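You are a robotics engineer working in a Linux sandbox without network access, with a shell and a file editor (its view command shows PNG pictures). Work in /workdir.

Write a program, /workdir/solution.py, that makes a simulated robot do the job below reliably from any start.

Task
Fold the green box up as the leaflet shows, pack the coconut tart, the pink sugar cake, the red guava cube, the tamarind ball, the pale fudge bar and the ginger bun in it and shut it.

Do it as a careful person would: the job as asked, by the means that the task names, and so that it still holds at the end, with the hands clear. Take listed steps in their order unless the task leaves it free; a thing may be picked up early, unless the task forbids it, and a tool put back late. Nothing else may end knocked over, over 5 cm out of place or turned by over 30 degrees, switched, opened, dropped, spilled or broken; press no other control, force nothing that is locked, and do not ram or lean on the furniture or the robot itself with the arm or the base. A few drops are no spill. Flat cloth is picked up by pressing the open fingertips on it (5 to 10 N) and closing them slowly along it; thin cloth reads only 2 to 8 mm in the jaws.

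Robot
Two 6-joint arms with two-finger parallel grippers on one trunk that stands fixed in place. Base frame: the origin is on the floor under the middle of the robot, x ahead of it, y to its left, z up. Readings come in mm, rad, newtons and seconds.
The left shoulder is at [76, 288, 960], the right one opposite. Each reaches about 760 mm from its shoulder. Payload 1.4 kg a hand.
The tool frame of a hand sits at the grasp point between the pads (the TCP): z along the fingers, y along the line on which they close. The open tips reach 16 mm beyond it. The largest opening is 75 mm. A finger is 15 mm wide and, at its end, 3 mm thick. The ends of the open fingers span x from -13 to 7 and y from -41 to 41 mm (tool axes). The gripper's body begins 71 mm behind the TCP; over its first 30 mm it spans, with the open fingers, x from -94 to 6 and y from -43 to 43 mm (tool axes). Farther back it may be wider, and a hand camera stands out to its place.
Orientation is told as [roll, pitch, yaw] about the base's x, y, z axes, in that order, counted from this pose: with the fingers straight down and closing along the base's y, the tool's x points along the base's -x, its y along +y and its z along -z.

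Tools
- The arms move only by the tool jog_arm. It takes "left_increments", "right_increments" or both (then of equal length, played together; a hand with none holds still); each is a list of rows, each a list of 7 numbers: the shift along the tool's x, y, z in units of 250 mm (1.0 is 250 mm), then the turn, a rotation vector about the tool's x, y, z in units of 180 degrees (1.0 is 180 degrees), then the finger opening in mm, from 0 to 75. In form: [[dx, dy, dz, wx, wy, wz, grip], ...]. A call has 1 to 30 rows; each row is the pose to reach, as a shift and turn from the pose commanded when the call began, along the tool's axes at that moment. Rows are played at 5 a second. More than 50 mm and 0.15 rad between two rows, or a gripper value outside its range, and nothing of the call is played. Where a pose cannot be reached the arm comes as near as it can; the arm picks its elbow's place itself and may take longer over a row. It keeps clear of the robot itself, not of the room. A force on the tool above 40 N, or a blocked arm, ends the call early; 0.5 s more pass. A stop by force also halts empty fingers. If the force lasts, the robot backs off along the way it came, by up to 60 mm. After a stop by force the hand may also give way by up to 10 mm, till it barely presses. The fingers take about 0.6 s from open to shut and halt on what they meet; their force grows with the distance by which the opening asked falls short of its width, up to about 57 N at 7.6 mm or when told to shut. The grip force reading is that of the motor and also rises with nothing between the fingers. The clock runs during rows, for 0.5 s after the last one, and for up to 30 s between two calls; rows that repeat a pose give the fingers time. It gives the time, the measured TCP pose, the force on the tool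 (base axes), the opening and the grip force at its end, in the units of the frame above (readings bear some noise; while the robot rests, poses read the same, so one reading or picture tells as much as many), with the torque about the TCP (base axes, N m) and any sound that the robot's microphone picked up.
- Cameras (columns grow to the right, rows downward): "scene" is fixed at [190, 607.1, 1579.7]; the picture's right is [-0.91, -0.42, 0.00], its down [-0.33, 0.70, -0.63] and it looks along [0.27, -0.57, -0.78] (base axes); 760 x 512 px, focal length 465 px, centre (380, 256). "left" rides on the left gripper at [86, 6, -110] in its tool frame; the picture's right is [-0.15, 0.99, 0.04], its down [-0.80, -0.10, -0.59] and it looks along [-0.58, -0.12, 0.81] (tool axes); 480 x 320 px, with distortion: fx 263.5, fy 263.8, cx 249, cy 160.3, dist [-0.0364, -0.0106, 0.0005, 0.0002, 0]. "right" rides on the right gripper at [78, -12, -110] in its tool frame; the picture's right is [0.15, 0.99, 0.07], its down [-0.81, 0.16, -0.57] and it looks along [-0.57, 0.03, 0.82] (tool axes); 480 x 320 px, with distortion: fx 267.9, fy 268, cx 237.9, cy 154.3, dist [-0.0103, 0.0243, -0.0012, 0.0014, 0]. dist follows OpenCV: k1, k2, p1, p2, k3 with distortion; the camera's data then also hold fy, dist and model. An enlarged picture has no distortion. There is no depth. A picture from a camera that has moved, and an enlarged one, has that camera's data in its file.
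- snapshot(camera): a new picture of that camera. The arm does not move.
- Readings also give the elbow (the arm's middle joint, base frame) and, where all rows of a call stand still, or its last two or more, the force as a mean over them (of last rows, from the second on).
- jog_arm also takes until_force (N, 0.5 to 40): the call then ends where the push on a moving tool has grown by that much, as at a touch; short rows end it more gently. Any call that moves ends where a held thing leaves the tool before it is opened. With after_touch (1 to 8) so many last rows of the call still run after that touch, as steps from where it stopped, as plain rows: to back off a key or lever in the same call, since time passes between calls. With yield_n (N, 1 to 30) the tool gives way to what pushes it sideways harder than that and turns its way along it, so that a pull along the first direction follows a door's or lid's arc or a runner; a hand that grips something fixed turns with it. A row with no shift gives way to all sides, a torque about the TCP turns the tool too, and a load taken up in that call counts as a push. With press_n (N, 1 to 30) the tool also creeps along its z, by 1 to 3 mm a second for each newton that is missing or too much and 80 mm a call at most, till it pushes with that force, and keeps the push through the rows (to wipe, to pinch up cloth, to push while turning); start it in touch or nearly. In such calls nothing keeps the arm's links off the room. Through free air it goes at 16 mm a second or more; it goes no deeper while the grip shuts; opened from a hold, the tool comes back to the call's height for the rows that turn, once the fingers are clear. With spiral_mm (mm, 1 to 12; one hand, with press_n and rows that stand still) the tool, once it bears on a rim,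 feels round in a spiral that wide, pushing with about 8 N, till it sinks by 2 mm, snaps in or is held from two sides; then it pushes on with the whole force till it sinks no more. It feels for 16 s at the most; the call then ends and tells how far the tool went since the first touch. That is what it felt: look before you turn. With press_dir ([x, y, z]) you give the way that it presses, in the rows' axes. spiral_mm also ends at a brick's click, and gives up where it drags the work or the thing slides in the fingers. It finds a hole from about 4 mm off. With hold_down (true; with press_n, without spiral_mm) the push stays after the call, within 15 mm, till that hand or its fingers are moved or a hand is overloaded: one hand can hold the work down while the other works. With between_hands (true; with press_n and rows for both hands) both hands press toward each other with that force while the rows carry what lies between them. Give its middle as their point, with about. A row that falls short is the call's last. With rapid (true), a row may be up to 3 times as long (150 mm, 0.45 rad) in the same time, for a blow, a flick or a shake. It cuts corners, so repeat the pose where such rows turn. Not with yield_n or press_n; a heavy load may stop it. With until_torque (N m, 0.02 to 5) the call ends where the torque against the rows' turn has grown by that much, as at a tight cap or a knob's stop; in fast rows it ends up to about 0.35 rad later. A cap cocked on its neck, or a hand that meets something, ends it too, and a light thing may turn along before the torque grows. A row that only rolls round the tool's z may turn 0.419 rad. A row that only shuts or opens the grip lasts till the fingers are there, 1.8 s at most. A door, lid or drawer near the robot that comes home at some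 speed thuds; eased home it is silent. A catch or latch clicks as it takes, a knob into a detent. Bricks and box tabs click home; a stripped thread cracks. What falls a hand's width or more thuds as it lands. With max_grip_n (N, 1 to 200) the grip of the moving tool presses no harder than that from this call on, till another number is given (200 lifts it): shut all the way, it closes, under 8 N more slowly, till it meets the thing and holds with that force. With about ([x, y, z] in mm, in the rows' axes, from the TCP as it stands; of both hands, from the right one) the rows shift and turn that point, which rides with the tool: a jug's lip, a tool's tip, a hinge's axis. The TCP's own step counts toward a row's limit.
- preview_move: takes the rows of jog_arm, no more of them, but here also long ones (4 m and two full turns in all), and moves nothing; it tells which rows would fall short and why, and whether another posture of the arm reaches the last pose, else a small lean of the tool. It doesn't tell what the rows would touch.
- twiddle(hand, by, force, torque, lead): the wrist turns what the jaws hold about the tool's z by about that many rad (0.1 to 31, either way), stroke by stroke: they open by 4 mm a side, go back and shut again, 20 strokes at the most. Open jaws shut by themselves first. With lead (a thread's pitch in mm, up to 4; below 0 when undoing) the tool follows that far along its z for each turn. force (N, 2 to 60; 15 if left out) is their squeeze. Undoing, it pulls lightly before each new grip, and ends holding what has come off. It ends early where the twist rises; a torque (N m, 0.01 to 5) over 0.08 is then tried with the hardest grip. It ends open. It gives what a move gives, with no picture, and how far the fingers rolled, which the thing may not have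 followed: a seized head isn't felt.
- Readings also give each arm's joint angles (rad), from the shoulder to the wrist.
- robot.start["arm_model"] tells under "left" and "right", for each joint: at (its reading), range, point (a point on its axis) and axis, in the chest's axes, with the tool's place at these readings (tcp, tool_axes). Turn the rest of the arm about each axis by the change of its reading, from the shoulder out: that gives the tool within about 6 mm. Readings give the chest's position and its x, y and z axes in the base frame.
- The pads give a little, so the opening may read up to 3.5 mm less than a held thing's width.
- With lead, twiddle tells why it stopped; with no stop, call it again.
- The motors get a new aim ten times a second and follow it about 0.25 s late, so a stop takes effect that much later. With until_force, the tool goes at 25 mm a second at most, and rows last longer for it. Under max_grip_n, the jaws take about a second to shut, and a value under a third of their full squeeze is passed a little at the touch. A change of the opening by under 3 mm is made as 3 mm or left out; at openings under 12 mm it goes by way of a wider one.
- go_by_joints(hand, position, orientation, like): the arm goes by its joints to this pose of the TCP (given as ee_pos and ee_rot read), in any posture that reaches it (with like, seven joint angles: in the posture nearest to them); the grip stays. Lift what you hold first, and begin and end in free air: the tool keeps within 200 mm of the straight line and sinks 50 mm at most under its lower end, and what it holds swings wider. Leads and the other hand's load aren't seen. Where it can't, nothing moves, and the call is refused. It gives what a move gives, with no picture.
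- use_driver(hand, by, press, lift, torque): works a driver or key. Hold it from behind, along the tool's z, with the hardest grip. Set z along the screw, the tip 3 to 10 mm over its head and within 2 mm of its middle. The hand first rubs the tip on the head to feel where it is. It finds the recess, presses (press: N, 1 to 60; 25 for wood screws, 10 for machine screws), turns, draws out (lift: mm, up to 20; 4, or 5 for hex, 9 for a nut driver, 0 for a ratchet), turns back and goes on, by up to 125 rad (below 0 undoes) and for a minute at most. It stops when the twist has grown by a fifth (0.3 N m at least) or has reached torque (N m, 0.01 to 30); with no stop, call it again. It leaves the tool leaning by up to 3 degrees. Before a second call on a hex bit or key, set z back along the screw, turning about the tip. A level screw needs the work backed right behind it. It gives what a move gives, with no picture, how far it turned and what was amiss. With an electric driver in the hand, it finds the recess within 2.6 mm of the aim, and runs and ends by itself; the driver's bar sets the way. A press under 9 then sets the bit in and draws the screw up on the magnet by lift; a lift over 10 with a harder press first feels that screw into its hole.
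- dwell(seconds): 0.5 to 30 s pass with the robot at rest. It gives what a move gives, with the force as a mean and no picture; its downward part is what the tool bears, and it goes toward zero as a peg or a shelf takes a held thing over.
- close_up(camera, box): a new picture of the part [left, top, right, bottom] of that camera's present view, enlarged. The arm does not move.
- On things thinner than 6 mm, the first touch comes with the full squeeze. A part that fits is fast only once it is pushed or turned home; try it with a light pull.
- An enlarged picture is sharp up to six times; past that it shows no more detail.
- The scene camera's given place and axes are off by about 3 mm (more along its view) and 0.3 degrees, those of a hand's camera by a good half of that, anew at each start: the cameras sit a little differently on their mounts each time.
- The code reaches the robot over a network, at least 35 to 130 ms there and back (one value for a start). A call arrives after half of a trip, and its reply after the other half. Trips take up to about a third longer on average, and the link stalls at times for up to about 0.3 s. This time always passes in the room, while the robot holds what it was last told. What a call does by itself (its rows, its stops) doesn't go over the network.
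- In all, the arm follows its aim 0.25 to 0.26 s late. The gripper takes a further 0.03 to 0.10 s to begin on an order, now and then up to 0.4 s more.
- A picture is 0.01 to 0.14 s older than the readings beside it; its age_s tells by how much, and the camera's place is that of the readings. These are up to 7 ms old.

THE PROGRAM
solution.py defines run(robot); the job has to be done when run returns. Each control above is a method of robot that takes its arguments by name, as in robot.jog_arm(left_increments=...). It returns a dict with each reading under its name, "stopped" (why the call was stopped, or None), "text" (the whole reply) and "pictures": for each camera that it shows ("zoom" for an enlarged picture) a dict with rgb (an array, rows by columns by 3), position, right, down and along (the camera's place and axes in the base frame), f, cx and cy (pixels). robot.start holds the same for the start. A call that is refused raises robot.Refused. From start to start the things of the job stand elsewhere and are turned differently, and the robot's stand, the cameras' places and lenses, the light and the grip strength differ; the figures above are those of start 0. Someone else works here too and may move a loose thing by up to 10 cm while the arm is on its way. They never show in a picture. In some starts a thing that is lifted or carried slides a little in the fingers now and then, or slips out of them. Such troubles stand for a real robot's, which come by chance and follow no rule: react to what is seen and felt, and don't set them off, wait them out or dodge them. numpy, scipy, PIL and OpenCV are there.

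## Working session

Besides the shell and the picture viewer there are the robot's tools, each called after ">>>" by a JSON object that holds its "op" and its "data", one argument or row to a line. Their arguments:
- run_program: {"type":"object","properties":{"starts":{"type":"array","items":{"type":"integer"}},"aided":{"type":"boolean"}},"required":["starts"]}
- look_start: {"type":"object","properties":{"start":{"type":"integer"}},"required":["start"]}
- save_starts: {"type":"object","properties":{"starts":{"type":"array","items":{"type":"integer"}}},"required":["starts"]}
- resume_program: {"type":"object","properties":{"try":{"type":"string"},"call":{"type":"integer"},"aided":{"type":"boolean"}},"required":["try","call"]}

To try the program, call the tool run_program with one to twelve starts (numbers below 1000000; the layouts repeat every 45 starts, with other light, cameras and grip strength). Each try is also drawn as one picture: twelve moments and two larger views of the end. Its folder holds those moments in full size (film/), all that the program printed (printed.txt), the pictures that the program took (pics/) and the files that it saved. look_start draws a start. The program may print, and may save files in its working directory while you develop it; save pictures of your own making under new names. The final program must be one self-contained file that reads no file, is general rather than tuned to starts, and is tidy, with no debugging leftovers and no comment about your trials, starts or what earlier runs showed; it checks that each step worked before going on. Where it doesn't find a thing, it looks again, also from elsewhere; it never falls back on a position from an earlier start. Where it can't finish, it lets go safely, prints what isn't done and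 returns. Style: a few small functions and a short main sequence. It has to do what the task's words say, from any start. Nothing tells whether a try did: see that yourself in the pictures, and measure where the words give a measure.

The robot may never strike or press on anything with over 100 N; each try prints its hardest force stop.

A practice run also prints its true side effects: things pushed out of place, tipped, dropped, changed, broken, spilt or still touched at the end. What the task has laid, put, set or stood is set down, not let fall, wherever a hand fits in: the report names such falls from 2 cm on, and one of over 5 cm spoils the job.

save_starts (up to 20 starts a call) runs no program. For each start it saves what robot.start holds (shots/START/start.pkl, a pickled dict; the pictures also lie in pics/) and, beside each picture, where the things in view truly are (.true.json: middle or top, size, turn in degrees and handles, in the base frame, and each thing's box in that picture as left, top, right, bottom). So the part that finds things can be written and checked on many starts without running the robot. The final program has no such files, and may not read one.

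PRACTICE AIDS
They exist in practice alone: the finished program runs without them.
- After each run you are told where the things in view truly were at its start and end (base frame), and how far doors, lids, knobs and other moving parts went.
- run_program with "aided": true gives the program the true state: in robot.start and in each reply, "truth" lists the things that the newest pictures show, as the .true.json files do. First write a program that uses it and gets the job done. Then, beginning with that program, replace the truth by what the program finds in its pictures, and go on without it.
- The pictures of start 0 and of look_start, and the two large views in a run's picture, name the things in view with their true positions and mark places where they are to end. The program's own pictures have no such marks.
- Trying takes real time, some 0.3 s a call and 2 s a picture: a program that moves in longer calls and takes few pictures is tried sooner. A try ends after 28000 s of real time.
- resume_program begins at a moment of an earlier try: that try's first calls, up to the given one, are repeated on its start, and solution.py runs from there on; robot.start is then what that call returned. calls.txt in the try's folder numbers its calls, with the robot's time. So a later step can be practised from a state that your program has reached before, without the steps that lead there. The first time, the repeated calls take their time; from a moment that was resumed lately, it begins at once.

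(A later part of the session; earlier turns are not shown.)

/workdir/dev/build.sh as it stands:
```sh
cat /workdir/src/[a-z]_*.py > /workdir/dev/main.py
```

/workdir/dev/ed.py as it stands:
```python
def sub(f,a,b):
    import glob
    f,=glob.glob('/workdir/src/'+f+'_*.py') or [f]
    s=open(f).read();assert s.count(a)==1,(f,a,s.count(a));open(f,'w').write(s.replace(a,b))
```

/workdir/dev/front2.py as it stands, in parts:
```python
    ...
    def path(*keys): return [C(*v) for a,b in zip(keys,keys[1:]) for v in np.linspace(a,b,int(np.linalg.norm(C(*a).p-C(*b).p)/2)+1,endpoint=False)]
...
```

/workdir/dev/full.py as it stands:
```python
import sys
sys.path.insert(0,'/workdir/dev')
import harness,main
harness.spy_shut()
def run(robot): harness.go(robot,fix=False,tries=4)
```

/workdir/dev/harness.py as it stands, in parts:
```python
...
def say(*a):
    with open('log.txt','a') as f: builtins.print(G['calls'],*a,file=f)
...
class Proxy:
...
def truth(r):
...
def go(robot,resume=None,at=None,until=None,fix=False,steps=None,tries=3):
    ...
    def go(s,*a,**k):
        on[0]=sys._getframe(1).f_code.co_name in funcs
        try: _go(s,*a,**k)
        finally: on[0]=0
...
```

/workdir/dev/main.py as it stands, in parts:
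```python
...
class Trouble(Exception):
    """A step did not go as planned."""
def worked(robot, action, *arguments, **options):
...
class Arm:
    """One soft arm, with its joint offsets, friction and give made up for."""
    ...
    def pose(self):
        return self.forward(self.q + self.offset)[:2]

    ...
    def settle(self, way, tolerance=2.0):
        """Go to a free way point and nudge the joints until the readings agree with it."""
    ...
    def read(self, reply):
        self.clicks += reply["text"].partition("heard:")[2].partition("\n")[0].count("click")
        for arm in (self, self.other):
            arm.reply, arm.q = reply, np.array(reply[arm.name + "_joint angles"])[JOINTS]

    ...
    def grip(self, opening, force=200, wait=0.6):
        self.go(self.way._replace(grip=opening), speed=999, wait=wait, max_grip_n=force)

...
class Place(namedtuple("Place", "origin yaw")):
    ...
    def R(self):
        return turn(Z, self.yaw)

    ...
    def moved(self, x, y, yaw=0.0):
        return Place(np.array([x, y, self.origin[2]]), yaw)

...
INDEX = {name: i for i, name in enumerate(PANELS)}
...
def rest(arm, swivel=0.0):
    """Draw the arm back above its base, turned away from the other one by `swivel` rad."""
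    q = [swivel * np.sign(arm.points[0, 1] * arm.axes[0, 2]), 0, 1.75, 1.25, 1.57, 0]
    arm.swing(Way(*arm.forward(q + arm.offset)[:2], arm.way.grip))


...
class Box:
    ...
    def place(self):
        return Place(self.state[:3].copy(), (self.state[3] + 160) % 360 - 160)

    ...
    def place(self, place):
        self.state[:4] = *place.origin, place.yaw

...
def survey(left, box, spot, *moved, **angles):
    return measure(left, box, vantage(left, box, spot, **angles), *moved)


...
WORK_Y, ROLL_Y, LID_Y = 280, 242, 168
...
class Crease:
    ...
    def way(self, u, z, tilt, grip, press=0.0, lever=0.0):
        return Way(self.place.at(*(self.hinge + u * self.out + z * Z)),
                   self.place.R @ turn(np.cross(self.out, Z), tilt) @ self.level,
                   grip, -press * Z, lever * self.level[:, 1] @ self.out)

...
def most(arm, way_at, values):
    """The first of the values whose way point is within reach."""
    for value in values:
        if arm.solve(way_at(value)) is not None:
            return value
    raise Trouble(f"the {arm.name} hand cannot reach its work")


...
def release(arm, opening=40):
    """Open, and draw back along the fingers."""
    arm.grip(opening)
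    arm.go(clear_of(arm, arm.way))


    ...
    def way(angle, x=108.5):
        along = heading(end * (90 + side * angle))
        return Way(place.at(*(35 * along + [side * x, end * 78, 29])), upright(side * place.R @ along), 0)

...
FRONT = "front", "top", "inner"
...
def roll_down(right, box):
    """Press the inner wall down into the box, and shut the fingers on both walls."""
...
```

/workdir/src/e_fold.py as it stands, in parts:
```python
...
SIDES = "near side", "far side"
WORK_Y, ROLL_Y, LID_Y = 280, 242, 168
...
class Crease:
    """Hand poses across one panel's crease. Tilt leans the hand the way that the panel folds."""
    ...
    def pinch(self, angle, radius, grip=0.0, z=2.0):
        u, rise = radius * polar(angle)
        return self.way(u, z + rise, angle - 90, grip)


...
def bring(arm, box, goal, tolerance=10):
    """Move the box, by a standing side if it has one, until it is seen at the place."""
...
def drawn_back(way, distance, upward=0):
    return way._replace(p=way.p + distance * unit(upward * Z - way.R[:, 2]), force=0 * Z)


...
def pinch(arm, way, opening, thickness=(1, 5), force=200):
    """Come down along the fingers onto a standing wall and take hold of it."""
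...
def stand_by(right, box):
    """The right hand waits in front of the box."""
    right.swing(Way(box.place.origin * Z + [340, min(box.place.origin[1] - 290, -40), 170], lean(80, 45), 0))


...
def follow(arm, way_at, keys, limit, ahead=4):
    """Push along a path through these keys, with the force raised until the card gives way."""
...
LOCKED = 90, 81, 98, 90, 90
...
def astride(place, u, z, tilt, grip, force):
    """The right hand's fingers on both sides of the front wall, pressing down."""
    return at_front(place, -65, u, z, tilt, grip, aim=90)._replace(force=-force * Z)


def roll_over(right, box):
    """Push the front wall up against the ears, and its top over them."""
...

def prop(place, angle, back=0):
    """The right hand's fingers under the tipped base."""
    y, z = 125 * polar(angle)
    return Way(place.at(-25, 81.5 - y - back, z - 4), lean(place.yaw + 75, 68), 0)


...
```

```bash
cd /workdir && cat > dev/x1.py <<'E'
import sys
sys.path.insert(0,'/workdir/dev')
import harness,main
from harness import *
main.find_again=lambda *a:False
def spy(L,R,box,rows=5):
    _play=Arm.play
    def play(s,path,options,others=None):
        fr=[sys._getframe(k).f_code.co_name for k in (2,3)]
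        if not {'roll_down','lock_tabs','press_top'}&set(fr): return _play(s,path,options,others)
        for i in range(0,len(path),rows):
            _play(s,path[i:i+rows],options)
            P=box.place;t=truth(s.robot.snapshot(camera='right'));I=lambda v:' '.join('%.0f'%x for x in v)
            say('~',I(P.R.T@(R.pose()[0]-P.origin)+[0,81.5,0]),'w%.0f f%.0f'%(R.width,R.way.force[2]),'a',I(t[4+INDEX[k]] for k in FRONT+('near front ear','far front ear','near side','base')),'d',I(t[:2]-P.origin[:2]))
    Arm.play=play
def run(robot): harness.go(robot,'front_wall_over',steps=[spy,main.front_wall_over],fix=False,tries=1)
E
cd dev && cp -r ../src /tmp/src_139 && python3 - <<'E'
from ed import sub
sub('e','''        left.go(wall(88, 20)._replace(force=-2 * Z), speed=30)  # a side that leans in is in the top's way
        roll_down(right, box)
        left.go(wall(89, 20), speed=30)
        release(left)
''','''        left.go(wall(89, 20), speed=30)
        left.grip(16)  # the side finds its own angle under the top
        roll_down(right, box)
        release(left)
''')
sub('e','''speed=15, wait=1, max_grip_n=200)''','''speed=15, wait=1, max_grip_n=20)''')
sub('e','''            right.go(way(-10, 12, 0, 12, 0), speed=60, wait=0.4, max_grip_n=200)
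''','''            right.go(right.way._replace(force=0 * Z), speed=60, wait=0.4)
            right.go(way(-10, 12, 0, 12, 0), speed=60, wait=0.4)
''')
E
sh build.sh; cp x1.py ../solution.py
```

```text
(no output)
```

>>> {"op": "resume_program", "data": {
  "try": "139_start9",
  "call": 387,
  "aided": true
}}

```text
start 9: the program ran to its end; ended at 955 s after 115 calls; force stops 0; side effects: none; picture: runs/141_start9/film.png
truly, at the start (base frame, mm): green box middle [392.0, 101.0, 744.0], turned 13.0 degrees; coconut tart middle [536.0, -147.0, 757.0], turned 127.0 degrees; green box inside top [392.0, 102.0, 745.0], turned 13.0 degrees; pink sugar cake middle [569.0, -217.0, 758.0], turned 37.0 degrees; red guava cube middle [490.0, -241.0, 758.0], turned 95.0 degrees; tamarind ball middle [621.0, -266.0, 760.0], turned -51.0 degrees; pale fudge bar middle [468.0, -172.0, 756.0], turned 83.0 degrees; ginger bun middle [550.0, -311.0, 758.0], turned -107.0 degrees; green box left side middle [267.0, 72.0, 744.0], turned to 0.0 degrees (shut 90.0, open 0.0); green box left front ear middle [291.0, -31.0, 744.0], turned to 0.0 degrees (shut 90.0, open 0.0); green box front wall middle [415.0, 0.0, 744.0], turned to -0.0 degrees (shut 90.0, open 0.0); green box left back ear middle [245.0, 172.0, 744.0], turned to 0.0 degrees (shut 90.0, open 0.0); green box wall top middle [421.0, -24.0, 744.0], turned to -0.0 degrees (shut 90.0, open 0.0); green box inner wall middle [426.0, -48.0, 744.0], turned to 0.0 degrees (shut 90.0, open 0.0); green box back wall middle [369.0, 201.0, 744.0], turned to -0.0 degrees (shut 90.0, open 0.0); green box left lid wing middle [231.0, 273.0, 744.0], turned to 0.0 degrees (shut 90.0, open 0.0)
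truly, at the end (base frame, mm): green box middle [390.0, 169.0, 744.0], turned 0.0 degrees; coconut tart middle [536.0, -147.0, 757.0], turned 127.0 degrees; green box inside top [390.0, 170.0, 745.0], turned 0.0 degrees; pink sugar cake middle [569.0, -217.0, 758.0], turned 37.0 degrees; red guava cube middle [490.0, -241.0, 758.0], turned 95.0 degrees; tamarind ball middle [621.0, -266.0, 760.0], turned -51.0 degrees; pale fudge bar middle [468.0, -172.0, 756.0], turned 83.0 degrees; ginger bun middle [550.0, -311.0, 758.0], turned -107.0 degrees; green box wall top middle [389.0, 90.0, 788.0], turned to 80.2 degrees (shut 90.0, open 0.0); green box inner wall middle [389.0, 94.0, 767.0], turned to 98.7 degrees (shut 90.0, open 0.0); green box front wall middle [389.0, 87.0, 766.0], turned to 89.4 degrees (shut 90.0, open 0.0); green box left side middle [283.0, 169.0, 766.0], turned to 88.6 degrees (shut 90.0, open 0.0); green box left back ear middle [308.0, 248.0, 766.0], turned to 87.7 degrees (shut 90.0, open 0.0); green box right side middle [497.0, 168.0, 766.0], turned to 88.8 degrees (shut 90.0, open 0.0); green box right back ear middle [473.0, 247.0, 766.0], turned to 88.3 degrees (shut 90.0, open 0.0); green box back wall middle [390.0, 272.0, 744.0], turned to -0.0 degrees (shut 90.0, open 0.0)
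truly, parts that move: green box left side turns from 90 (shut) to 0 (open) degrees: 0 at the start, 0 to 90.7 on the way, 88.6 at the end; green box left front ear turns from 90 (shut) to 0 (open) degrees: 0 at the start, 0 to 95.6 on the way, 89.5 at the end; green box front wall turns from 90 (shut) to 0 (open) degrees: -0 at the start, -0 to 90.9 on the way, 89.4 at the end; green box left back ear turns from 90 (shut) to 0 (open) degrees: 0 at the start, 0 to 87.9 on the way, 87.7 at the end; green box wall top turns from 90 (shut) to 0 (open) degrees: -0 at the start, -0 to 98.3 on the way, 80.2 at the end; green box inner wall turns from 90 (shut) to 0 (open) degrees: 0 at the start, 0 to 110.6 on the way, 98.7 at the end; green box back wall turns from 90 (shut) to 0 (open) degrees: -0 at the start, -0.2 to 3 on the way, -0 at the end; green box left lid wing turns from 90 (shut) to 0 (open) degrees: 0 at the start, 0 to 1.2 on the way, 1.1 at the end
```

```bash
cd /workdir && cut -c1-170 runs/141_start9/log.txt
```

```text
0 /workdir/runs/140_start9/front_wall_over.pkl 0.0
387 resumed 0.0
387 STEP spy t 846.0 real 0
387 STEP front_wall_over t 846.0 real 0
392   pinch w 2.0 e [-1.  0. -1.] f [0. 0. 0.]
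414   follow w 39.7 e [-1. -3. -1.] f [ 1.  4. -6.]
418 ~ -65 19 31 w40 f-7 a 91 83 11 96 95 88 0 d 7 3
420 ~ -65 17 21 w40 f-9 a 91 97 13 94 94 90 0 d 7 3
422 ~ -66 15 6 w40 f-12 a 91 98 41 93 93 91 0 d 7 3
424 ~ -65 15 5 w40 f-14 a 91 98 42 92 92 91 0 d 7 3
426 ~ -66 14 4 w39 f-16 a 91 98 42 91 91 91 0 d 7 3
428 ~ -66 13 2 w39 f-17 a 91 98 42 90 90 91 0 d 7 3
430 ~ -66 13 2 w39 f-17 a 91 98 42 90 90 91 0 d 7 3
432 ~ -66 15 1 w39 f-17 a 91 98 44 90 90 91 0 d 7 3
434 ~ -66 13 -1 w36 f-16 a 90 97 46 90 90 91 0 d 7 -2
436 ~ -65 11 -1 w27 f-13 a 90 98 57 90 90 91 0 d 7 -2
438 ~ -61 9 1 w26 f-6 a 89 97 60 90 90 90 0 d 7 -2
440 ~ -62 8 3 w25 f-3 a 88 97 61 90 90 90 0 d 6 -4
442 ~ -63 8 3 w25 f-3 a 88 96 62 90 90 90 0 d 6 -4
446 ~ -65 54 12 w24 f0 a 88 95 64 90 90 90 3 d 2 42
448 ~ -64 21 0 w24 f-4 a 88 92 67 90 90 89 0 d 6 11
450 ~ -65 20 -1 w24 f-8 a 88 92 68 90 90 89 0 d 6 11
452 ~ -65 20 -1 w24 f-8 a 88 92 68 90 90 89 0 d 6 11
454 ~ -64 16 6 w23 f0 a 88 90 72 90 90 89 1 d 6 6
456 ~ -65 4 9 w21 f0 a 88 84 80 90 90 89 2 d 4 -7
458 ~ -66 1 26 w17 f0 a 89 76 93 90 90 89 4 d 3 -9
460 ~ -67 3 26 w15 f0 a 89 74 98 90 90 89 4 d 4 -7
462 ~ -65 3 26 w14 f0 a 89 72 101 90 90 89 3 d 5 -6
464 ~ -69 -5 -0 w14 f-16 a 90 69 105 91 90 88 0 d 2 -10
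466 ~ -69 -5 -1 w13 f-22 a 90 69 105 91 90 88 0 d 2 -10
468 ~ -69 -5 -1 w13 f-22 a 90 69 105 91 90 88 0 d 2 -10
470 ~ -67 1 20 w9 f0 a 90 70 110 90 90 88 1 d 5 -6
472 ~ -65 4 11 w12 f0 a 90 70 106 90 90 88 0 d 6 -3
474 ~ -66 1 21 w12 f0 a 90 70 106 90 90 88 0 d 4 -5
476 ~ -65 4 27 w12 f0 a 90 70 106 90 90 88 0 d 4 -4
478 ~ -64 4 26 w9 f0 a 90 69 111 90 90 88 0 d 4 -2
480 ~ -65 2 21 w9 f-16 a 90 70 110 90 90 88 0 d 4 -2
481 heard  click, click
482 ~ -68 -2 12 w9 f-28 a 90 80 100 90 90 89 0 d 4 -2
484 ~ -68 -2 12 w9 f-28 a 90 80 100 90 90 89 0 d 4 -2
486 ~ -68 -2 12 w9 f-28 a 90 80 100 90 90 89 0 d 4 -2
488 ~ -66 3 23 w9 f-5 a 90 80 100 90 90 89 0 d 4 -2
490 ~ -66 4 24 w9 f0 a 90 80 100 90 90 89 0 d 4 -2
492 ~ -63 7 20 w12 f0 a 89 80 99 90 90 89 0 d 5 0
494 ~ -63 10 23 w55 f0 a 89 80 99 90 90 89 0 d 5 0
496 ~ -64 11 25 w72 f0 a 89 80 99 90 90 89 0 d 5 0
499 ~ -62 11 97 w72 f0 a 89 80 99 90 nan 89 0 d 5 0
502 look [381. 163.   0.] err [-8.4 -5.7  0.1] sup 0.91 {'front': (97, 89), 'top': (80, 80), 'inner': (98, 99), 'near side': (85, 89), 'far side': (90, 89)} 
502 look [389. 165.  -0.] err [-0.5 -2.9 -0.1] sup 0.91 {} 
502 END real 202
```

```bash
cd /workdir/dev && cat > x2.py <<'E'
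import sys
sys.path.insert(0,'/workdir/dev')
import harness,main
from harness import *
main.find_again=lambda *a:False
def show(R,box,*tag):
    P=box.place;sq=R.squeeze;t=truth(R.robot.snapshot(camera='right'));I=lambda v:' '.join('%.0f'%x for x in v)
    say('~',*tag,'|',I(P.R.T@(R.pose()[0]-P.origin)+[0,81.5,0]),'w%.1f sq%.0f'%(R.width,sq),'a',*(t[4+INDEX[k]] for k in FRONT+('base',)),'d',I(t[:2]-P.origin[:2]))
def roll_down(right, box):
    way = functools.partial(astride, box.place)
    tilt = most(right, lambda tilt: way(-25, 30, tilt, 30, 0), range(6, 20))
    show(right,box,'rolled')
    right.go(way(-36, 48, 31, 40, 7), way(-36, 38, 28, 40, 12), speed=5, wait=1);show(right,box,'down')
    right.go(way(-29, 22, tilt + 5, 35, 6), way(-20, 16, tilt, 25, 3), way(-4, 18, tilt, 0, 1), speed=15, wait=1, max_grip_n=200);show(right,box,'shut')
def lock_tabs(right, box):
    box.place = box.place.moved(385, LID_Y)
    way = functools.partial(astride, box.place)
    z = right.pose()[0][2] - box.place.origin[2] - 2
    right.go(right.way._replace(force=0 * Z), way(-4, z, -3, 0, 0), speed=50, wait=1);show(right,box,'carried')
    right.go(way(-10, 12, 0, 12, 0), speed=60, wait=0.4, max_grip_n=200);show(right,box,'open')
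    right.settle(way(-10, 27, 0, 12, 0), 3);show(right,box,'up')
    right.go(way(-4, 27, 0, 0, 0), speed=999, wait=1.2,max_grip_n=30);show(right,box,'regrip')
    for squeeze, force in (14,0),(8,0),(5,0),(14,0),(14,12),(8,12),(14,18),(14,24),(20,30):
        right.go(way(-4, 27, 0, 0, force), speed=25, wait=1.6, max_grip_n=squeeze);show(right,box,squeeze,force)
    right.go(way(-4, 16, 0, 0, 0), speed=40)
    raise Trouble('done')
main.roll_down=roll_down;main.lock_tabs=lock_tabs
def run(robot): harness.go(robot,'front_wall_over',at=474,steps=[main.front_wall_over],fix=False,tries=1)
E
cp x2.py ../solution.py
```

```text
(no output)
```

>>> {"op": "resume_program", "data": {
  "try": "139_start9",
  "call": 474,
  "aided": true
}}

```text
start 9: the program ran to its end; ended at 1099 s after 70 calls; force stops 0; side effects: none; picture: runs/142_start9/film.png
truly, at the start (base frame, mm): green box middle [392.0, 101.0, 744.0], turned 13.0 degrees; coconut tart middle [536.0, -147.0, 757.0], turned 127.0 degrees; green box inside top [392.0, 102.0, 745.0], turned 13.0 degrees; pink sugar cake middle [569.0, -217.0, 758.0], turned 37.0 degrees; red guava cube middle [490.0, -241.0, 758.0], turned 95.0 degrees; tamarind ball middle [621.0, -266.0, 760.0], turned -51.0 degrees; pale fudge bar middle [468.0, -172.0, 756.0], turned 83.0 degrees; ginger bun middle [550.0, -311.0, 758.0], turned -107.0 degrees; green box left side middle [267.0, 72.0, 744.0], turned to 0.0 degrees (shut 90.0, open 0.0); green box left front ear middle [291.0, -31.0, 744.0], turned to 0.0 degrees (shut 90.0, open 0.0); green box front wall middle [415.0, 0.0, 744.0], turned to -0.0 degrees (shut 90.0, open 0.0); green box left back ear middle [245.0, 172.0, 744.0], turned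 to 0.0 degrees (shut 90.0, open 0.0); green box wall top middle [421.0, -24.0, 744.0], turned to -0.0 degrees (shut 90.0, open 0.0); green box inner wall middle [426.0, -48.0, 744.0], turned to 0.0 degrees (shut 90.0, open 0.0); green box back wall middle [369.0, 201.0, 744.0], turned to -0.0 degrees (shut 90.0, open 0.0); green box left lid wing middle [231.0, 273.0, 744.0], turned to 0.0 degrees (shut 90.0, open 0.0)
truly, at the end (base frame, mm): green box middle [387.0, 158.0, 744.0], turned 0.0 degrees; coconut tart middle [536.0, -147.0, 757.0], turned 127.0 degrees; green box inside top [387.0, 160.0, 746.0], turned 0.0 degrees; pink sugar cake middle [569.0, -217.0, 758.0], turned 37.0 degrees; red guava cube middle [490.0, -241.0, 758.0], turned 95.0 degrees; tamarind ball middle [621.0, -266.0, 760.0], turned -51.0 degrees; pale fudge bar middle [468.0, -172.0, 756.0], turned 83.0 degrees; ginger bun middle [550.0, -311.0, 758.0], turned -107.0 degrees; green box left lid wing middle [268.0, 362.0, 744.0], turned to 1.1 degrees (shut 90.0, open 0.0); green box lid middle [387.0, 360.0, 744.0], turned to 0.0 degrees (shut 90.0, open 0.0); green box left back ear middle [301.0, 237.0, 769.0], turned to 87.3 degrees (shut 90.0, open 0.0); green box lid flap middle [386.0, 453.0, 744.0], turned to 0.5 degrees (shut 90.0, open 0.0); green box back wall middle [387.0, 262.0, 744.0], turned to -0.0 degrees (shut 90.0, open 0.0); green box right back ear middle [470.0, 238.0, 766.0], turned to 88.1 degrees (shut 90.0, open 0.0); green box right lid wing middle [505.0, 363.0, 744.0], turned to 1.2 degrees (shut 90.0, open 0.0); green box left side middle [277.0, 158.0, 765.0], turned to 80.2 degrees (shut 90.0, open 0.0)
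truly, parts that move: green box left side turns from 90 (shut) to 0 (open) degrees: 0 at the start, 0 to 90.8 on the way, 80.2 at the end; green box left front ear turns from 90 (shut) to 0 (open) degrees: 0 at the start, 0 to 95.7 on the way, 86.9 at the end; green box front wall turns from 90 (shut) to 0 (open) degrees: -0 at the start, -0 to 90.9 on the way, 52.4 at the end; green box left back ear turns from 90 (shut) to 0 (open) degrees: 0 at the start, 0 to 87.9 on the way, 87.3 at the end; green box wall top turns from 90 (shut) to 0 (open) degrees: -0 at the start, -0 to 77.4 on the way, 44.7 at the end; green box inner wall turns from 90 (shut) to 0 (open) degrees: 0 at the start, 0 to 113.7 on the way, 67.1 at the end; green box back wall turns from 90 (shut) to 0 (open) degrees: -0 at the start, -2.2 to 2.2 on the way, -0 at the end; green box left lid wing turns from 90 (shut) to 0 (open) degrees: 0 at the start, 0 to 1.2 on the way, 1.1 at the end
FAILED front_wall_over
```

```bash
cd /workdir && cut -c1-170 runs/142_start9/log.txt
```

```text
0 /workdir/runs/139_start9/at474.pkl 1.000000000000142
474 resumed 0.0020000000000000018
474 STEP front_wall_over t 995.2 real 0
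481   pinch w 2.0 e [2. 0. 3.] f [0. 0. 0.]
496   follow w 41.5 e [ 2. -0.  3.] f [-1. -1. -4.]
499 ~ rolled | -64 15 21 w41.5 sq2 a 74.6 43.5 82.5 0.0 d 5 4
502 ~ down | -65 13 6 w40.6 sq0 a 84.6 53.9 87.9 0.0 d 6 -0
505 ~ shut | -66 -3 6 w9.6 sq54 a 90.1 66.2 113.6 1.0 d 3 -11
509 ~ carried | -67 19 8 w9.3 sq54 a 90.2 66.2 113.7 2.0 d 3 14
511 ~ open | -67 3 7 w10.7 sq3 a 89.9 67.9 109.9 1.0 d 3 -3
515 ~ up | -64 5 28 w11.0 sq4 a 89.8 67.9 109.7 3.0 d 6 -2
517 ~ regrip | -65 3 27 w8.7 sq35 a 90.1 68.4 111.7 2.0 d 4 -3
519 ~ 14 0 | -66 3 25 w8.7 sq35 a 90.1 68.4 111.7 2.0 d 4 -4
521 ~ 8 0 | -66 2 25 w8.7 sq34 a 90.1 68.4 111.7 2.0 d 4 -4
523 ~ 5 0 | -66 2 30 w8.7 sq34 a 90.1 68.4 111.7 2.0 d 4 -4
525 ~ 14 0 | -67 2 27 w8.7 sq35 a 90.1 68.4 111.7 2.0 d 4 -4
527 ~ 14 12 | -68 -7 1 w8.7 sq35 a 90.5 68.7 111.4 0.0 d 3 -9
529 ~ 8 12 | -68 -7 1 w8.7 sq35 a 90.5 68.7 111.4 0.0 d 3 -9
531 ~ 14 18 | -68 -7 0 w8.7 sq35 a 90.5 68.7 111.4 0.0 d 3 -9
533 ~ 14 24 | -68 -7 -1 w8.7 sq36 a 90.5 69.1 111.0 0.0 d 3 -9
535 ~ 20 30 | -71 -11 -7 w8.7 sq36 a 90.5 69.4 110.8 0.0 d 3 -9
536 !! front_wall_over: done
```

```bash
cd /workdir/dev && python3 - <<'E'
import re
p='/workdir/src/e_fold.py';s=open(p).read()
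a=s.index('def roll_down');b=s.index('def prop(')
s=s[:a]+'''def roll_down(right, box):
    """Press on the inner wall until it sinks into the box."""
    for force in range(4, 22, 2):
        right.go(astride(box.place, -36, 40, 29, 40, force), speed=10, wait=0.4)
        if right.pose()[0][2] < box.place.origin[2] + 13:
            return


def clasp(right, box, force):
    """Shut the fingers on the outer and the inner wall."""
    way = functools.partial(astride, box.place)
    tilt = most(right, lambda tilt: way(-25, 30, tilt, 30, 0), range(6, 20))
    right.go(way(-29, 25, tilt + 5, 35, force), way(-20, 22, tilt, 25, 0.7 * force), way(-4, 22, tilt, 0, 0),
             speed=15, wait=1, max_grip_n=200)


def lock_tabs(right, box):
    """Draw the box near enough to hold its front wall upright, and work the tabs into their slots."""
    box.place = box.place.moved(385, LID_Y)
    way = functools.partial(astride, box.place)
    z = right.pose()[0][2] - box.place.origin[2] + 2
    right.go(way(-4, z, -3, 0, 0), speed=50, wait=1)
    for squeeze, force in (20, 22), (28, 28), (14, 22), (40, 30):
        if right.clicks < 2:
            right.go(way(-4, 16, 0, 0, 0), speed=40, wait=0.4)
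            right.go(way(-10, 14, 0, 13, 0), speed=60, wait=0.4, max_grip_n=200)
            right.settle(way(-10, 27, 0, 13, 0), 3)
            right.go(way(-4, 27, 0, 0, 0), speed=999, wait=0.8)
            right.go(way(-4, 27, 0, 0, force), speed=25, wait=1.6, max_grip_n=squeeze)
    right.go(way(-4, 16, 0, 0, 0), speed=40, wait=0.4)
    right.go(way(-10, 16, 0, 12, 0), speed=999)
    right.go(way(-46, 22, 0, 72, 0), speed=30, max_grip_n=200)
    release(right, 72)


def front_wall_over(left, right, box):
    if box["front"] < 80:
        bring(left, box, box.place.moved(388, ROLL_Y), tolerance=14)
        walls = (Crease(box.place, "near side", 42, slant).pinch for slant in range(-30, -15, 2))
        wall, straight = most(left, lambda wall: drawn_back(wall(box["near side"], 20), 40), walls), box["inner"] < 35
        pinch(left, wall(box["near side"], 20), 40)
        left.go(wall(91, 20), wall(91, 20)._replace(force=-15 * Z), speed=30)
        roll_over(right, box)
        left.go(wall(89, 20), speed=30)
        left.grip(16)  # the side finds its own angle under the top
        if straight:
            roll_down(right, box)
        clasp(right, box, 12 * straight)
        release(left)
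    else:
        rest(left, 0.6)
        pinch(right, astride(box.place, -4, 20, 0, 0, 0), 45, thickness=(6, 14))
    lock_tabs(right, box)
    stand_by(right, box)
    box.seen = box.state.copy()
    box["front"], box["top"], box["inner"], box["near side"], box["far side"] = LOCKED
    view = survey(left, box, (0, -60), *FRONT, *SIDES)
    if box["front"] < 80 or not right.clicks:
        raise Trouble("the tabs do not hold")
    box["front"], box["top"], box["inner"], box["near side"], box["far side"] = LOCKED
    worked(box.robot, box.look, view)


'''+s[b:]
open(p,'w').write(s)
E
sh build.sh
cat > x3.py <<'E'
import sys
sys.path.insert(0,'/workdir/dev')
import harness,main
from harness import *
main.find_again=lambda *a:False
def spy(L,R,box):
    _go=Arm.go
    def go(s,*a,**k):
        _go(s,*a,**k)
        f=sys._getframe(1).f_code.co_name
        if f in('roll_down','clasp','lock_tabs'):
            P=box.place;sq=R.squeeze;t=truth(R.robot.snapshot(camera='right'));I=lambda v:' '.join('%.0f'%x for x in v)
            say(f[:4],I(P.R.T@(R.pose()[0]-P.origin)+[0,81.5,0]),'w%.1f sq%.0f f%.0f'%(R.width,sq,R.way.force[2]),'a',I(t[4+INDEX[k]] for k in FRONT+('base',)),'d',I(t[:2]-P.origin[:2]))
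    Arm.go=go
def run(robot):
    at={995:474}.get(int(robot.start['t']))
    harness.go(robot,'front_wall_over',at=at,steps=[spy,main.front_wall_over],fix=False,tries=1)
E
cp x3.py ../solution.py
```

```text
(no output)
```

>>> {"op": "resume_program", "data": {
  "try": "139_start9",
  "call": 474,
  "aided": true
}}

```text
start 9: the program ran to its end; ended at 1116 s after 93 calls; force stops 1, the hardest at 40 N; side effects: none; picture: runs/143_start9/film.png
truly, at the start (base frame, mm): green box middle [392.0, 101.0, 744.0], turned 13.0 degrees; coconut tart middle [536.0, -147.0, 757.0], turned 127.0 degrees; green box inside top [392.0, 102.0, 745.0], turned 13.0 degrees; pink sugar cake middle [569.0, -217.0, 758.0], turned 37.0 degrees; red guava cube middle [490.0, -241.0, 758.0], turned 95.0 degrees; tamarind ball middle [621.0, -266.0, 760.0], turned -51.0 degrees; pale fudge bar middle [468.0, -172.0, 756.0], turned 83.0 degrees; ginger bun middle [550.0, -311.0, 758.0], turned -107.0 degrees; green box left side middle [267.0, 72.0, 744.0], turned to 0.0 degrees (shut 90.0, open 0.0); green box left front ear middle [291.0, -31.0, 744.0], turned to 0.0 degrees (shut 90.0, open 0.0); green box front wall middle [415.0, 0.0, 744.0], turned to -0.0 degrees (shut 90.0, open 0.0); green box left back ear middle [245.0, 172.0, 744.0], turned to 0.0 degrees (shut 90.0, open 0.0); green box wall top middle [421.0, -24.0, 744.0], turned to -0.0 degrees (shut 90.0, open 0.0); green box inner wall middle [426.0, -48.0, 744.0], turned to 0.0 degrees (shut 90.0, open 0.0); green box back wall middle [369.0, 201.0, 744.0], turned to -0.0 degrees (shut 90.0, open 0.0); green box left lid wing middle [231.0, 273.0, 744.0], turned to 0.0 degrees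 (shut 90.0, open 0.0)
truly, at the end (base frame, mm): green box middle [394.0, 170.0, 744.0], turned -1.0 degrees; coconut tart middle [536.0, -147.0, 757.0], turned 127.0 degrees; green box inside top [394.0, 172.0, 746.0], turned -1.0 degrees; pink sugar cake middle [569.0, -217.0, 758.0], turned 37.0 degrees; red guava cube middle [490.0, -241.0, 758.0], turned 95.0 degrees; tamarind ball middle [621.0, -266.0, 760.0], turned -51.0 degrees; pale fudge bar middle [468.0, -172.0, 756.0], turned 83.0 degrees; ginger bun middle [550.0, -311.0, 758.0], turned -107.0 degrees; green box left lid wing middle [278.0, 375.0, 744.0], turned to 1.1 degrees (shut 90.0, open 0.0); green box left back ear middle [308.0, 250.0, 769.0], turned to 87.2 degrees (shut 90.0, open 0.0); green box lid middle [396.0, 371.0, 744.0], turned to 0.0 degrees (shut 90.0, open 0.0); green box lid flap middle [397.0, 465.0, 744.0], turned to 0.5 degrees (shut 90.0, open 0.0); green box back wall middle [395.0, 273.0, 744.0], turned to -0.0 degrees (shut 90.0, open 0.0); green box left side middle [283.0, 171.0, 765.0], turned to 79.6 degrees (shut 90.0, open 0.0); green box right back ear middle [477.0, 248.0, 766.0], turned to 88.0 degrees (shut 90.0, open 0.0); green box right lid wing middle [514.0, 373.0, 744.0], turned to 1.1 degrees (shut 90.0, open 0.0)
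truly, parts that move: green box left side turns from 90 (shut) to 0 (open) degrees: 0 at the start, 0 to 90.7 on the way, 79.6 at the end; green box left front ear turns from 90 (shut) to 0 (open) degrees: 0 at the start, 0 to 97.2 on the way, 86.6 at the end; green box front wall turns from 90 (shut) to 0 (open) degrees: -0 at the start, -0 to 90.5 on the way, 52.3 at the end; green box left back ear turns from 90 (shut) to 0 (open) degrees: 0 at the start, 0 to 87.3 on the way, 87.2 at the end; green box wall top turns from 90 (shut) to 0 (open) degrees: -0 at the start, -0 to 72.8 on the way, 44.9 at the end; green box inner wall turns from 90 (shut) to 0 (open) degrees: 0 at the start, 0 to 111.1 on the way, 66 at the end; green box back wall turns from 90 (shut) to 0 (open) degrees: -0 at the start, -2.6 to 1 on the way, -0 at the end; green box left lid wing turns from 90 (shut) to 0 (open) degrees: 0 at the start, 0 to 1.1 on the way, 1.1 at the end
FAILED front_wall_over
```

>>> {"op": "resume_program", "data": {
  "try": "139_start46",
  "call": 315,
  "aided": true
}}

```text
start 46: the program ran to its end; ended at 827 s after 68 calls; force stops 1, the hardest at 40 N; side effects: none; picture: runs/144_start46/film.png
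truly, at the start (base frame, mm): green box middle [449.0, 225.0, 746.0], turned 10.0 degrees; coconut tart middle [386.0, -222.0, 760.0], turned -132.0 degrees; green box inside top [449.0, 227.0, 748.0], turned 10.0 degrees; pink sugar cake middle [368.0, -57.0, 761.0], turned -103.0 degrees; red guava cube middle [454.0, -130.0, 761.0], turned 2.0 degrees; tamarind ball middle [367.0, -112.0, 764.0], turned -85.0 degrees; pale fudge bar middle [455.0, -214.0, 759.0], turned 110.0 degrees; ginger bun middle [439.0, -22.0, 761.0], turned 80.0 degrees; green box left front ear middle [342.0, 99.0, 746.0], turned to 0.0 degrees (shut 90.0, open 0.0); green box left side middle [323.0, 202.0, 746.0], turned to 0.0 degrees (shut 90.0, open 0.0); green box front wall middle [468.0, 124.0, 746.0], turned to -0.0 degrees (shut 90.0, open 0.0); green box wall top middle [472.0, 99.0, 746.0], turned to -0.0 degrees (shut 90.0, open 0.0); baking tray middle [420.0, -120.0, 749.0], turned -178.0 degrees; green box inner wall middle [477.0, 75.0, 746.0], turned to 0.0 degrees (shut 90.0, open 0.0); green box left back ear middle [305.0, 303.0, 746.0], turned to 0.0 degrees (shut 90.0, open 0.0); green box back wall middle [431.0, 327.0, 746.0], turned to -0.0 degrees (shut 90.0, open 0.0)
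truly, at the end (base frame, mm): green box middle [391.0, 172.0, 746.0], turned 0.0 degrees; coconut tart middle [386.0, -222.0, 760.0], turned -132.0 degrees; green box inside top [391.0, 173.0, 748.0], turned 0.0 degrees; pink sugar cake middle [368.0, -57.0, 761.0], turned -103.0 degrees; red guava cube middle [454.0, -130.0, 761.0], turned 2.0 degrees; tamarind ball middle [367.0, -112.0, 764.0], turned -85.0 degrees; pale fudge bar middle [455.0, -214.0, 759.0], turned 110.0 degrees; ginger bun middle [439.0, -22.0, 761.0], turned 80.0 degrees; green box wall top middle [391.0, 93.0, 790.0], turned to 79.7 degrees (shut 90.0, open 0.0); green box inner wall middle [391.0, 97.0, 770.0], turned to 99.1 degrees (shut 90.0, open 0.0); green box front wall middle [391.0, 90.0, 768.0], turned to 89.4 degrees (shut 90.0, open 0.0); green box left side middle [284.0, 172.0, 768.0], turned to 88.7 degrees (shut 90.0, open 0.0); baking tray middle [420.0, -120.0, 749.0], turned -178.0 degrees; green box left back ear middle [308.0, 251.0, 768.0], turned to 87.8 degrees (shut 90.0, open 0.0); green box right side middle [498.0, 172.0, 768.0], turned to 89.2 degrees (shut 90.0, open 0.0); green box back wall middle [391.0, 275.0, 746.0], turned to -0.0 degrees (shut 90.0, open 0.0)
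truly, parts that move: green box left front ear turns from 90 (shut) to 0 (open) degrees: 0 at the start, -6.8 to 148.3 on the way, 89.5 at the end; green box left side turns from 90 (shut) to 0 (open) degrees: 0 at the start, 0 to 139.1 on the way, 88.7 at the end; green box front wall turns from 90 (shut) to 0 (open) degrees: -0 at the start, -1.6 to 91.4 on the way, 89.4 at the end; green box wall top turns from 90 (shut) to 0 (open) degrees: -0 at the start, -0.1 to 98.7 on the way, 79.7 at the end; green box inner wall turns from 90 (shut) to 0 (open) degrees: 0 at the start, 0 to 110.6 on the way, 99.1 at the end; green box left back ear turns from 90 (shut) to 0 (open) degrees: 0 at the start, -7 to 148.8 on the way, 87.8 at the end; green box back wall turns from 90 (shut) to 0 (open) degrees: -0 at the start, -0.6 to 12.2 on the way, -0 at the end; green box left lid wing turns from 90 (shut) to 0 (open) degrees: 0 at the start, 0 to 0.9 on the way, 0.9 at the end
```

```bash
cd /workdir && cut -c1-170 runs/143_start9/log.txt runs/144_start46/log.txt
```

```text
0 /workdir/runs/139_start9/at474.pkl 0.40000000000009095
474 resumed 0.0020000000000000018
474 STEP spy t 995.2 real 0
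474 STEP front_wall_over t 995.2 real 0
481   pinch w 2.0 e [-0.  0. -0.] f [0. 0. 0.]
499   follow w 40.3 e [2. 1. 2.] f [-1. -2. -5.]
501 stop go stopped in row 3 (right hand): the held thing left the tool; the commanded pose is now the measured 
505 clas -62 5 22 w8.4 sq42 f0 a 90 69 111 6 d 7 0
509 lock -64 11 24 w8.4 sq43 f0 a 90 70 110 1 d 5 6
511 lock -65 9 22 w8.4 sq42 f0 a 90 69 111 0 d 5 3
513 lock -65 8 19 w13.0 sq3 f0 a 89 67 104 0 d 5 2
517 lock -66 3 25 w8.4 sq54 f0 a 90 69 111 1 d 3 -3
519 lock -69 -2 14 w8.7 sq24 f-22 a 90 71 109 0 d 3 -3
521 lock -67 2 20 w8.7 sq24 f0 a 90 71 109 0 d 3 -3
523 lock -67 4 19 w13.3 sq4 f0 a 89 68 104 0 d 3 -3
527 lock -67 2 27 w8.7 sq31 f0 a 90 70 110 1 d 2 -4
529 lock -69 -4 8 w8.7 sq32 f-28 a 90 71 109 0 d 4 -3
531 lock -66 2 19 w8.7 sq32 f0 a 90 72 109 0 d 4 -3
533 lock -66 3 17 w13.3 sq2 f0 a 89 69 104 0 d 4 -4
537 lock -65 4 27 w8.4 sq54 f0 a 90 71 110 1 d 5 -2
538 stop go stopped in row 13 (right hand): the force on the tool passed its limit at 40 N (the readings are fro
539 lock -68 -2 1 w9.0 sq15 f0 a 90 73 107 0 d 3 -7
541 lock -65 2 12 w9.0 sq14 f0 a 90 72 108 1 d 6 -4
543 lock -66 2 9 w11.3 sq2 f0 a 90 69 108 1 d 6 -5
547 lock -63 4 31 w8.4 sq44 f0 a 90 69 111 1 d 7 -2
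549 lock -71 -10 -6 w8.7 sq33 f-30 a 90 70 110 0 d 4 -9
551 lock -67 -3 6 w8.7 sq33 f0 a 90 70 110 0 d 4 -8
553 lock -67 2 12 w12.2 sq2 f0 a 90 70 106 1 d 6 -5
555 lock -64 10 21 w71.6 sq0 f0 a 52 45 66 0 d 9 1
562 look [394. 167.  -0.] err [-0.2 -2.   1. ] sup 0.87 {'front': (50, 52), 'top': (53, 45), 'inner': (60, 66), 'near side': (78, 80), 'far side': (89, 88)} 
562 !! front_wall_over: the tabs do not hold
0 /workdir/runs/139_start46/front_wall_over.pkl 2.1999999999999886
315 resumed 0.01200000000000001
315 STEP spy t 737.6 real 0
315 STEP front_wall_over t 737.6 real 0
321   pinch w 2.2 e [1. 1. 1.] f [0. 0. 0.]
344   follow w 39.4 e [-2. -3. -7.] f [ 1.  8. -7.]
348 roll -68 25 36 w39.7 sq2 f-4 a 91 77 10 0 d 6 10
350 roll -67 24 28 w40.0 sq2 f-6 a 91 93 10 0 d 6 10
352 roll -67 22 23 w40.0 sq2 f-8 a 91 98 13 0 d 6 10
354 roll -68 20 19 w40.0 sq2 f-10 a 91 99 24 0 d 6 10
356 roll -69 17 8 w39.4 sq0 f-12 a 90 97 36 0 d 6 3
358 clas -67 5 12 w13.6 sq46 f0 a 89 71 102 1 d 3 -0
362 lock -69 18 21 w13.0 sq43 f0 a 89 70 104 7 d 4 14
364 lock -65 13 19 w13.0 sq43 f0 a 89 70 105 6 d 6 8
366 lock -64 2 13 w13.0 sq0 f0 a 89 70 104 0 d 6 2
370 lock -66 4 28 w8.7 sq41 f0 a 90 69 111 0 d 7 -0
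371 heard  click, click
372 lock -67 -1 11 w9.3 sq23 f-22 a 90 80 100 0 d 8 -1
374 lock -65 2 16 w9.0 sq21 f0 a 90 80 100 0 d 8 -1
376 lock -65 3 14 w12.1 sq0 f0 a 89 80 99 0 d 8 -1
378 lock -64 8 25 w71.9 sq0 f0 a 89 80 99 0 d 8 -1
383 look [384. 165.   0.] err [-8.2 -1.6  0.1] sup 0.89 {'front': (96, 89), 'top': (80, 80), 'inner': (98, 99), 'near side': (79, 89), 'far side': (90, 89)} 
383 look [388. 167.   0.] err [-4.7  0.6  0.1] sup 0.89 {} 
383 END real 121
```

```bash
cd /workdir/dev && python3 - <<'E'
from ed import sub
sub('e','''        left.go(wall(89, 20), speed=30)
        left.grip(16)  # the side finds its own angle under the top
        if straight:
            roll_down(right, box)
        clasp(right, box, 12 * straight)
        release(left)
''','''        left.go(wall(89, 20), speed=30)
        release(left)  # a side that is held keeps the top from folding fully
        if straight:
            roll_down(right, box)
        clasp(right, box, 12 * straight)
''')
sub('e','''    follow(right, rim, keys, 14)
''','''    follow(right, rim, keys, 14)
    right.go(right.way._replace(force=right.way.force * [0.3, 0.3, 1]), speed=30)
''')
sub('e','''    lock_tabs(right, box)
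    stand_by(right, box)
    box.seen = box.state.copy()
    box["front"], box["top"], box["inner"], box["near side"], box["far side"] = LOCKED
''','''    box.seen = box.state.copy()
    box["front"], box["top"], box["inner"], box["near side"], box["far side"] = LOCKED
    lock_tabs(right, box)
    stand_by(right, box)
''')
sub('e','(20, 22), (28, 28), (14, 22), (40, 30)','(20, 22), (28, 28), (36, 33), (24, 28)')
E
grep -n "box.seen = box.state.copy()" -B22 -A12 ../src/e_fold.py
```

```text
388-    right.go(way(-4, 16, 0, 0, 0), speed=40, wait=0.4)
389-    right.go(way(-10, 16, 0, 12, 0), speed=999)
390-    right.go(way(-46, 22, 0, 72, 0), speed=30, max_grip_n=200)
391-    release(right, 72)
392-
393-
394-def front_wall_over(left, right, box):
395-    if box["front"] < 80:
396-        bring(left, box, box.place.moved(388, ROLL_Y), tolerance=14)
397-        walls = (Crease(box.place, "near side", 42, slant).pinch for slant in range(-30, -15, 2))
398-        wall, straight = most(left, lambda wall: drawn_back(wall(box["near side"], 20), 40), walls), box["inner"] < 35
399-        pinch(left, wall(box["near side"], 20), 40)
400-        left.go(wall(91, 20), wall(91, 20)._replace(force=-15 * Z), speed=30)
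401-        roll_over(right, box)
402-        left.go(wall(89, 20), speed=30)
403-        release(left)  # a side that is held keeps the top from folding fully
404-        if straight:
405-            roll_down(right, box)
406-        clasp(right, box, 12 * straight)
407-    else:
408-        rest(left, 0.6)
409-        pinch(right, astride(box.place, -4, 20, 0, 0, 0), 45, thickness=(6, 14))
410:    box.seen = box.state.copy()
411-    box["front"], box["top"], box["inner"], box["near side"], box["far side"] = LOCKED
412-    lock_tabs(right, box)
413-    stand_by(right, box)
414-    view = survey(left, box, (0, -60), *FRONT, *SIDES)
415-    if box["front"] < 80 or not right.clicks:
416-        raise Trouble("the tabs do not hold")
417-    box["front"], box["top"], box["inner"], box["near side"], box["far side"] = LOCKED
418-    worked(box.robot, box.look, view)
419-
420-
421-def prop(place, angle, back=0):
422-    """The right hand's fingers under the tipped base."""
```

```bash
cd /workdir/dev && sh build.sh && python3 dry3.py 9 1 && python3 dry3.py 11 2; cp full.py ../solution.py
```

```text
(no output)
```

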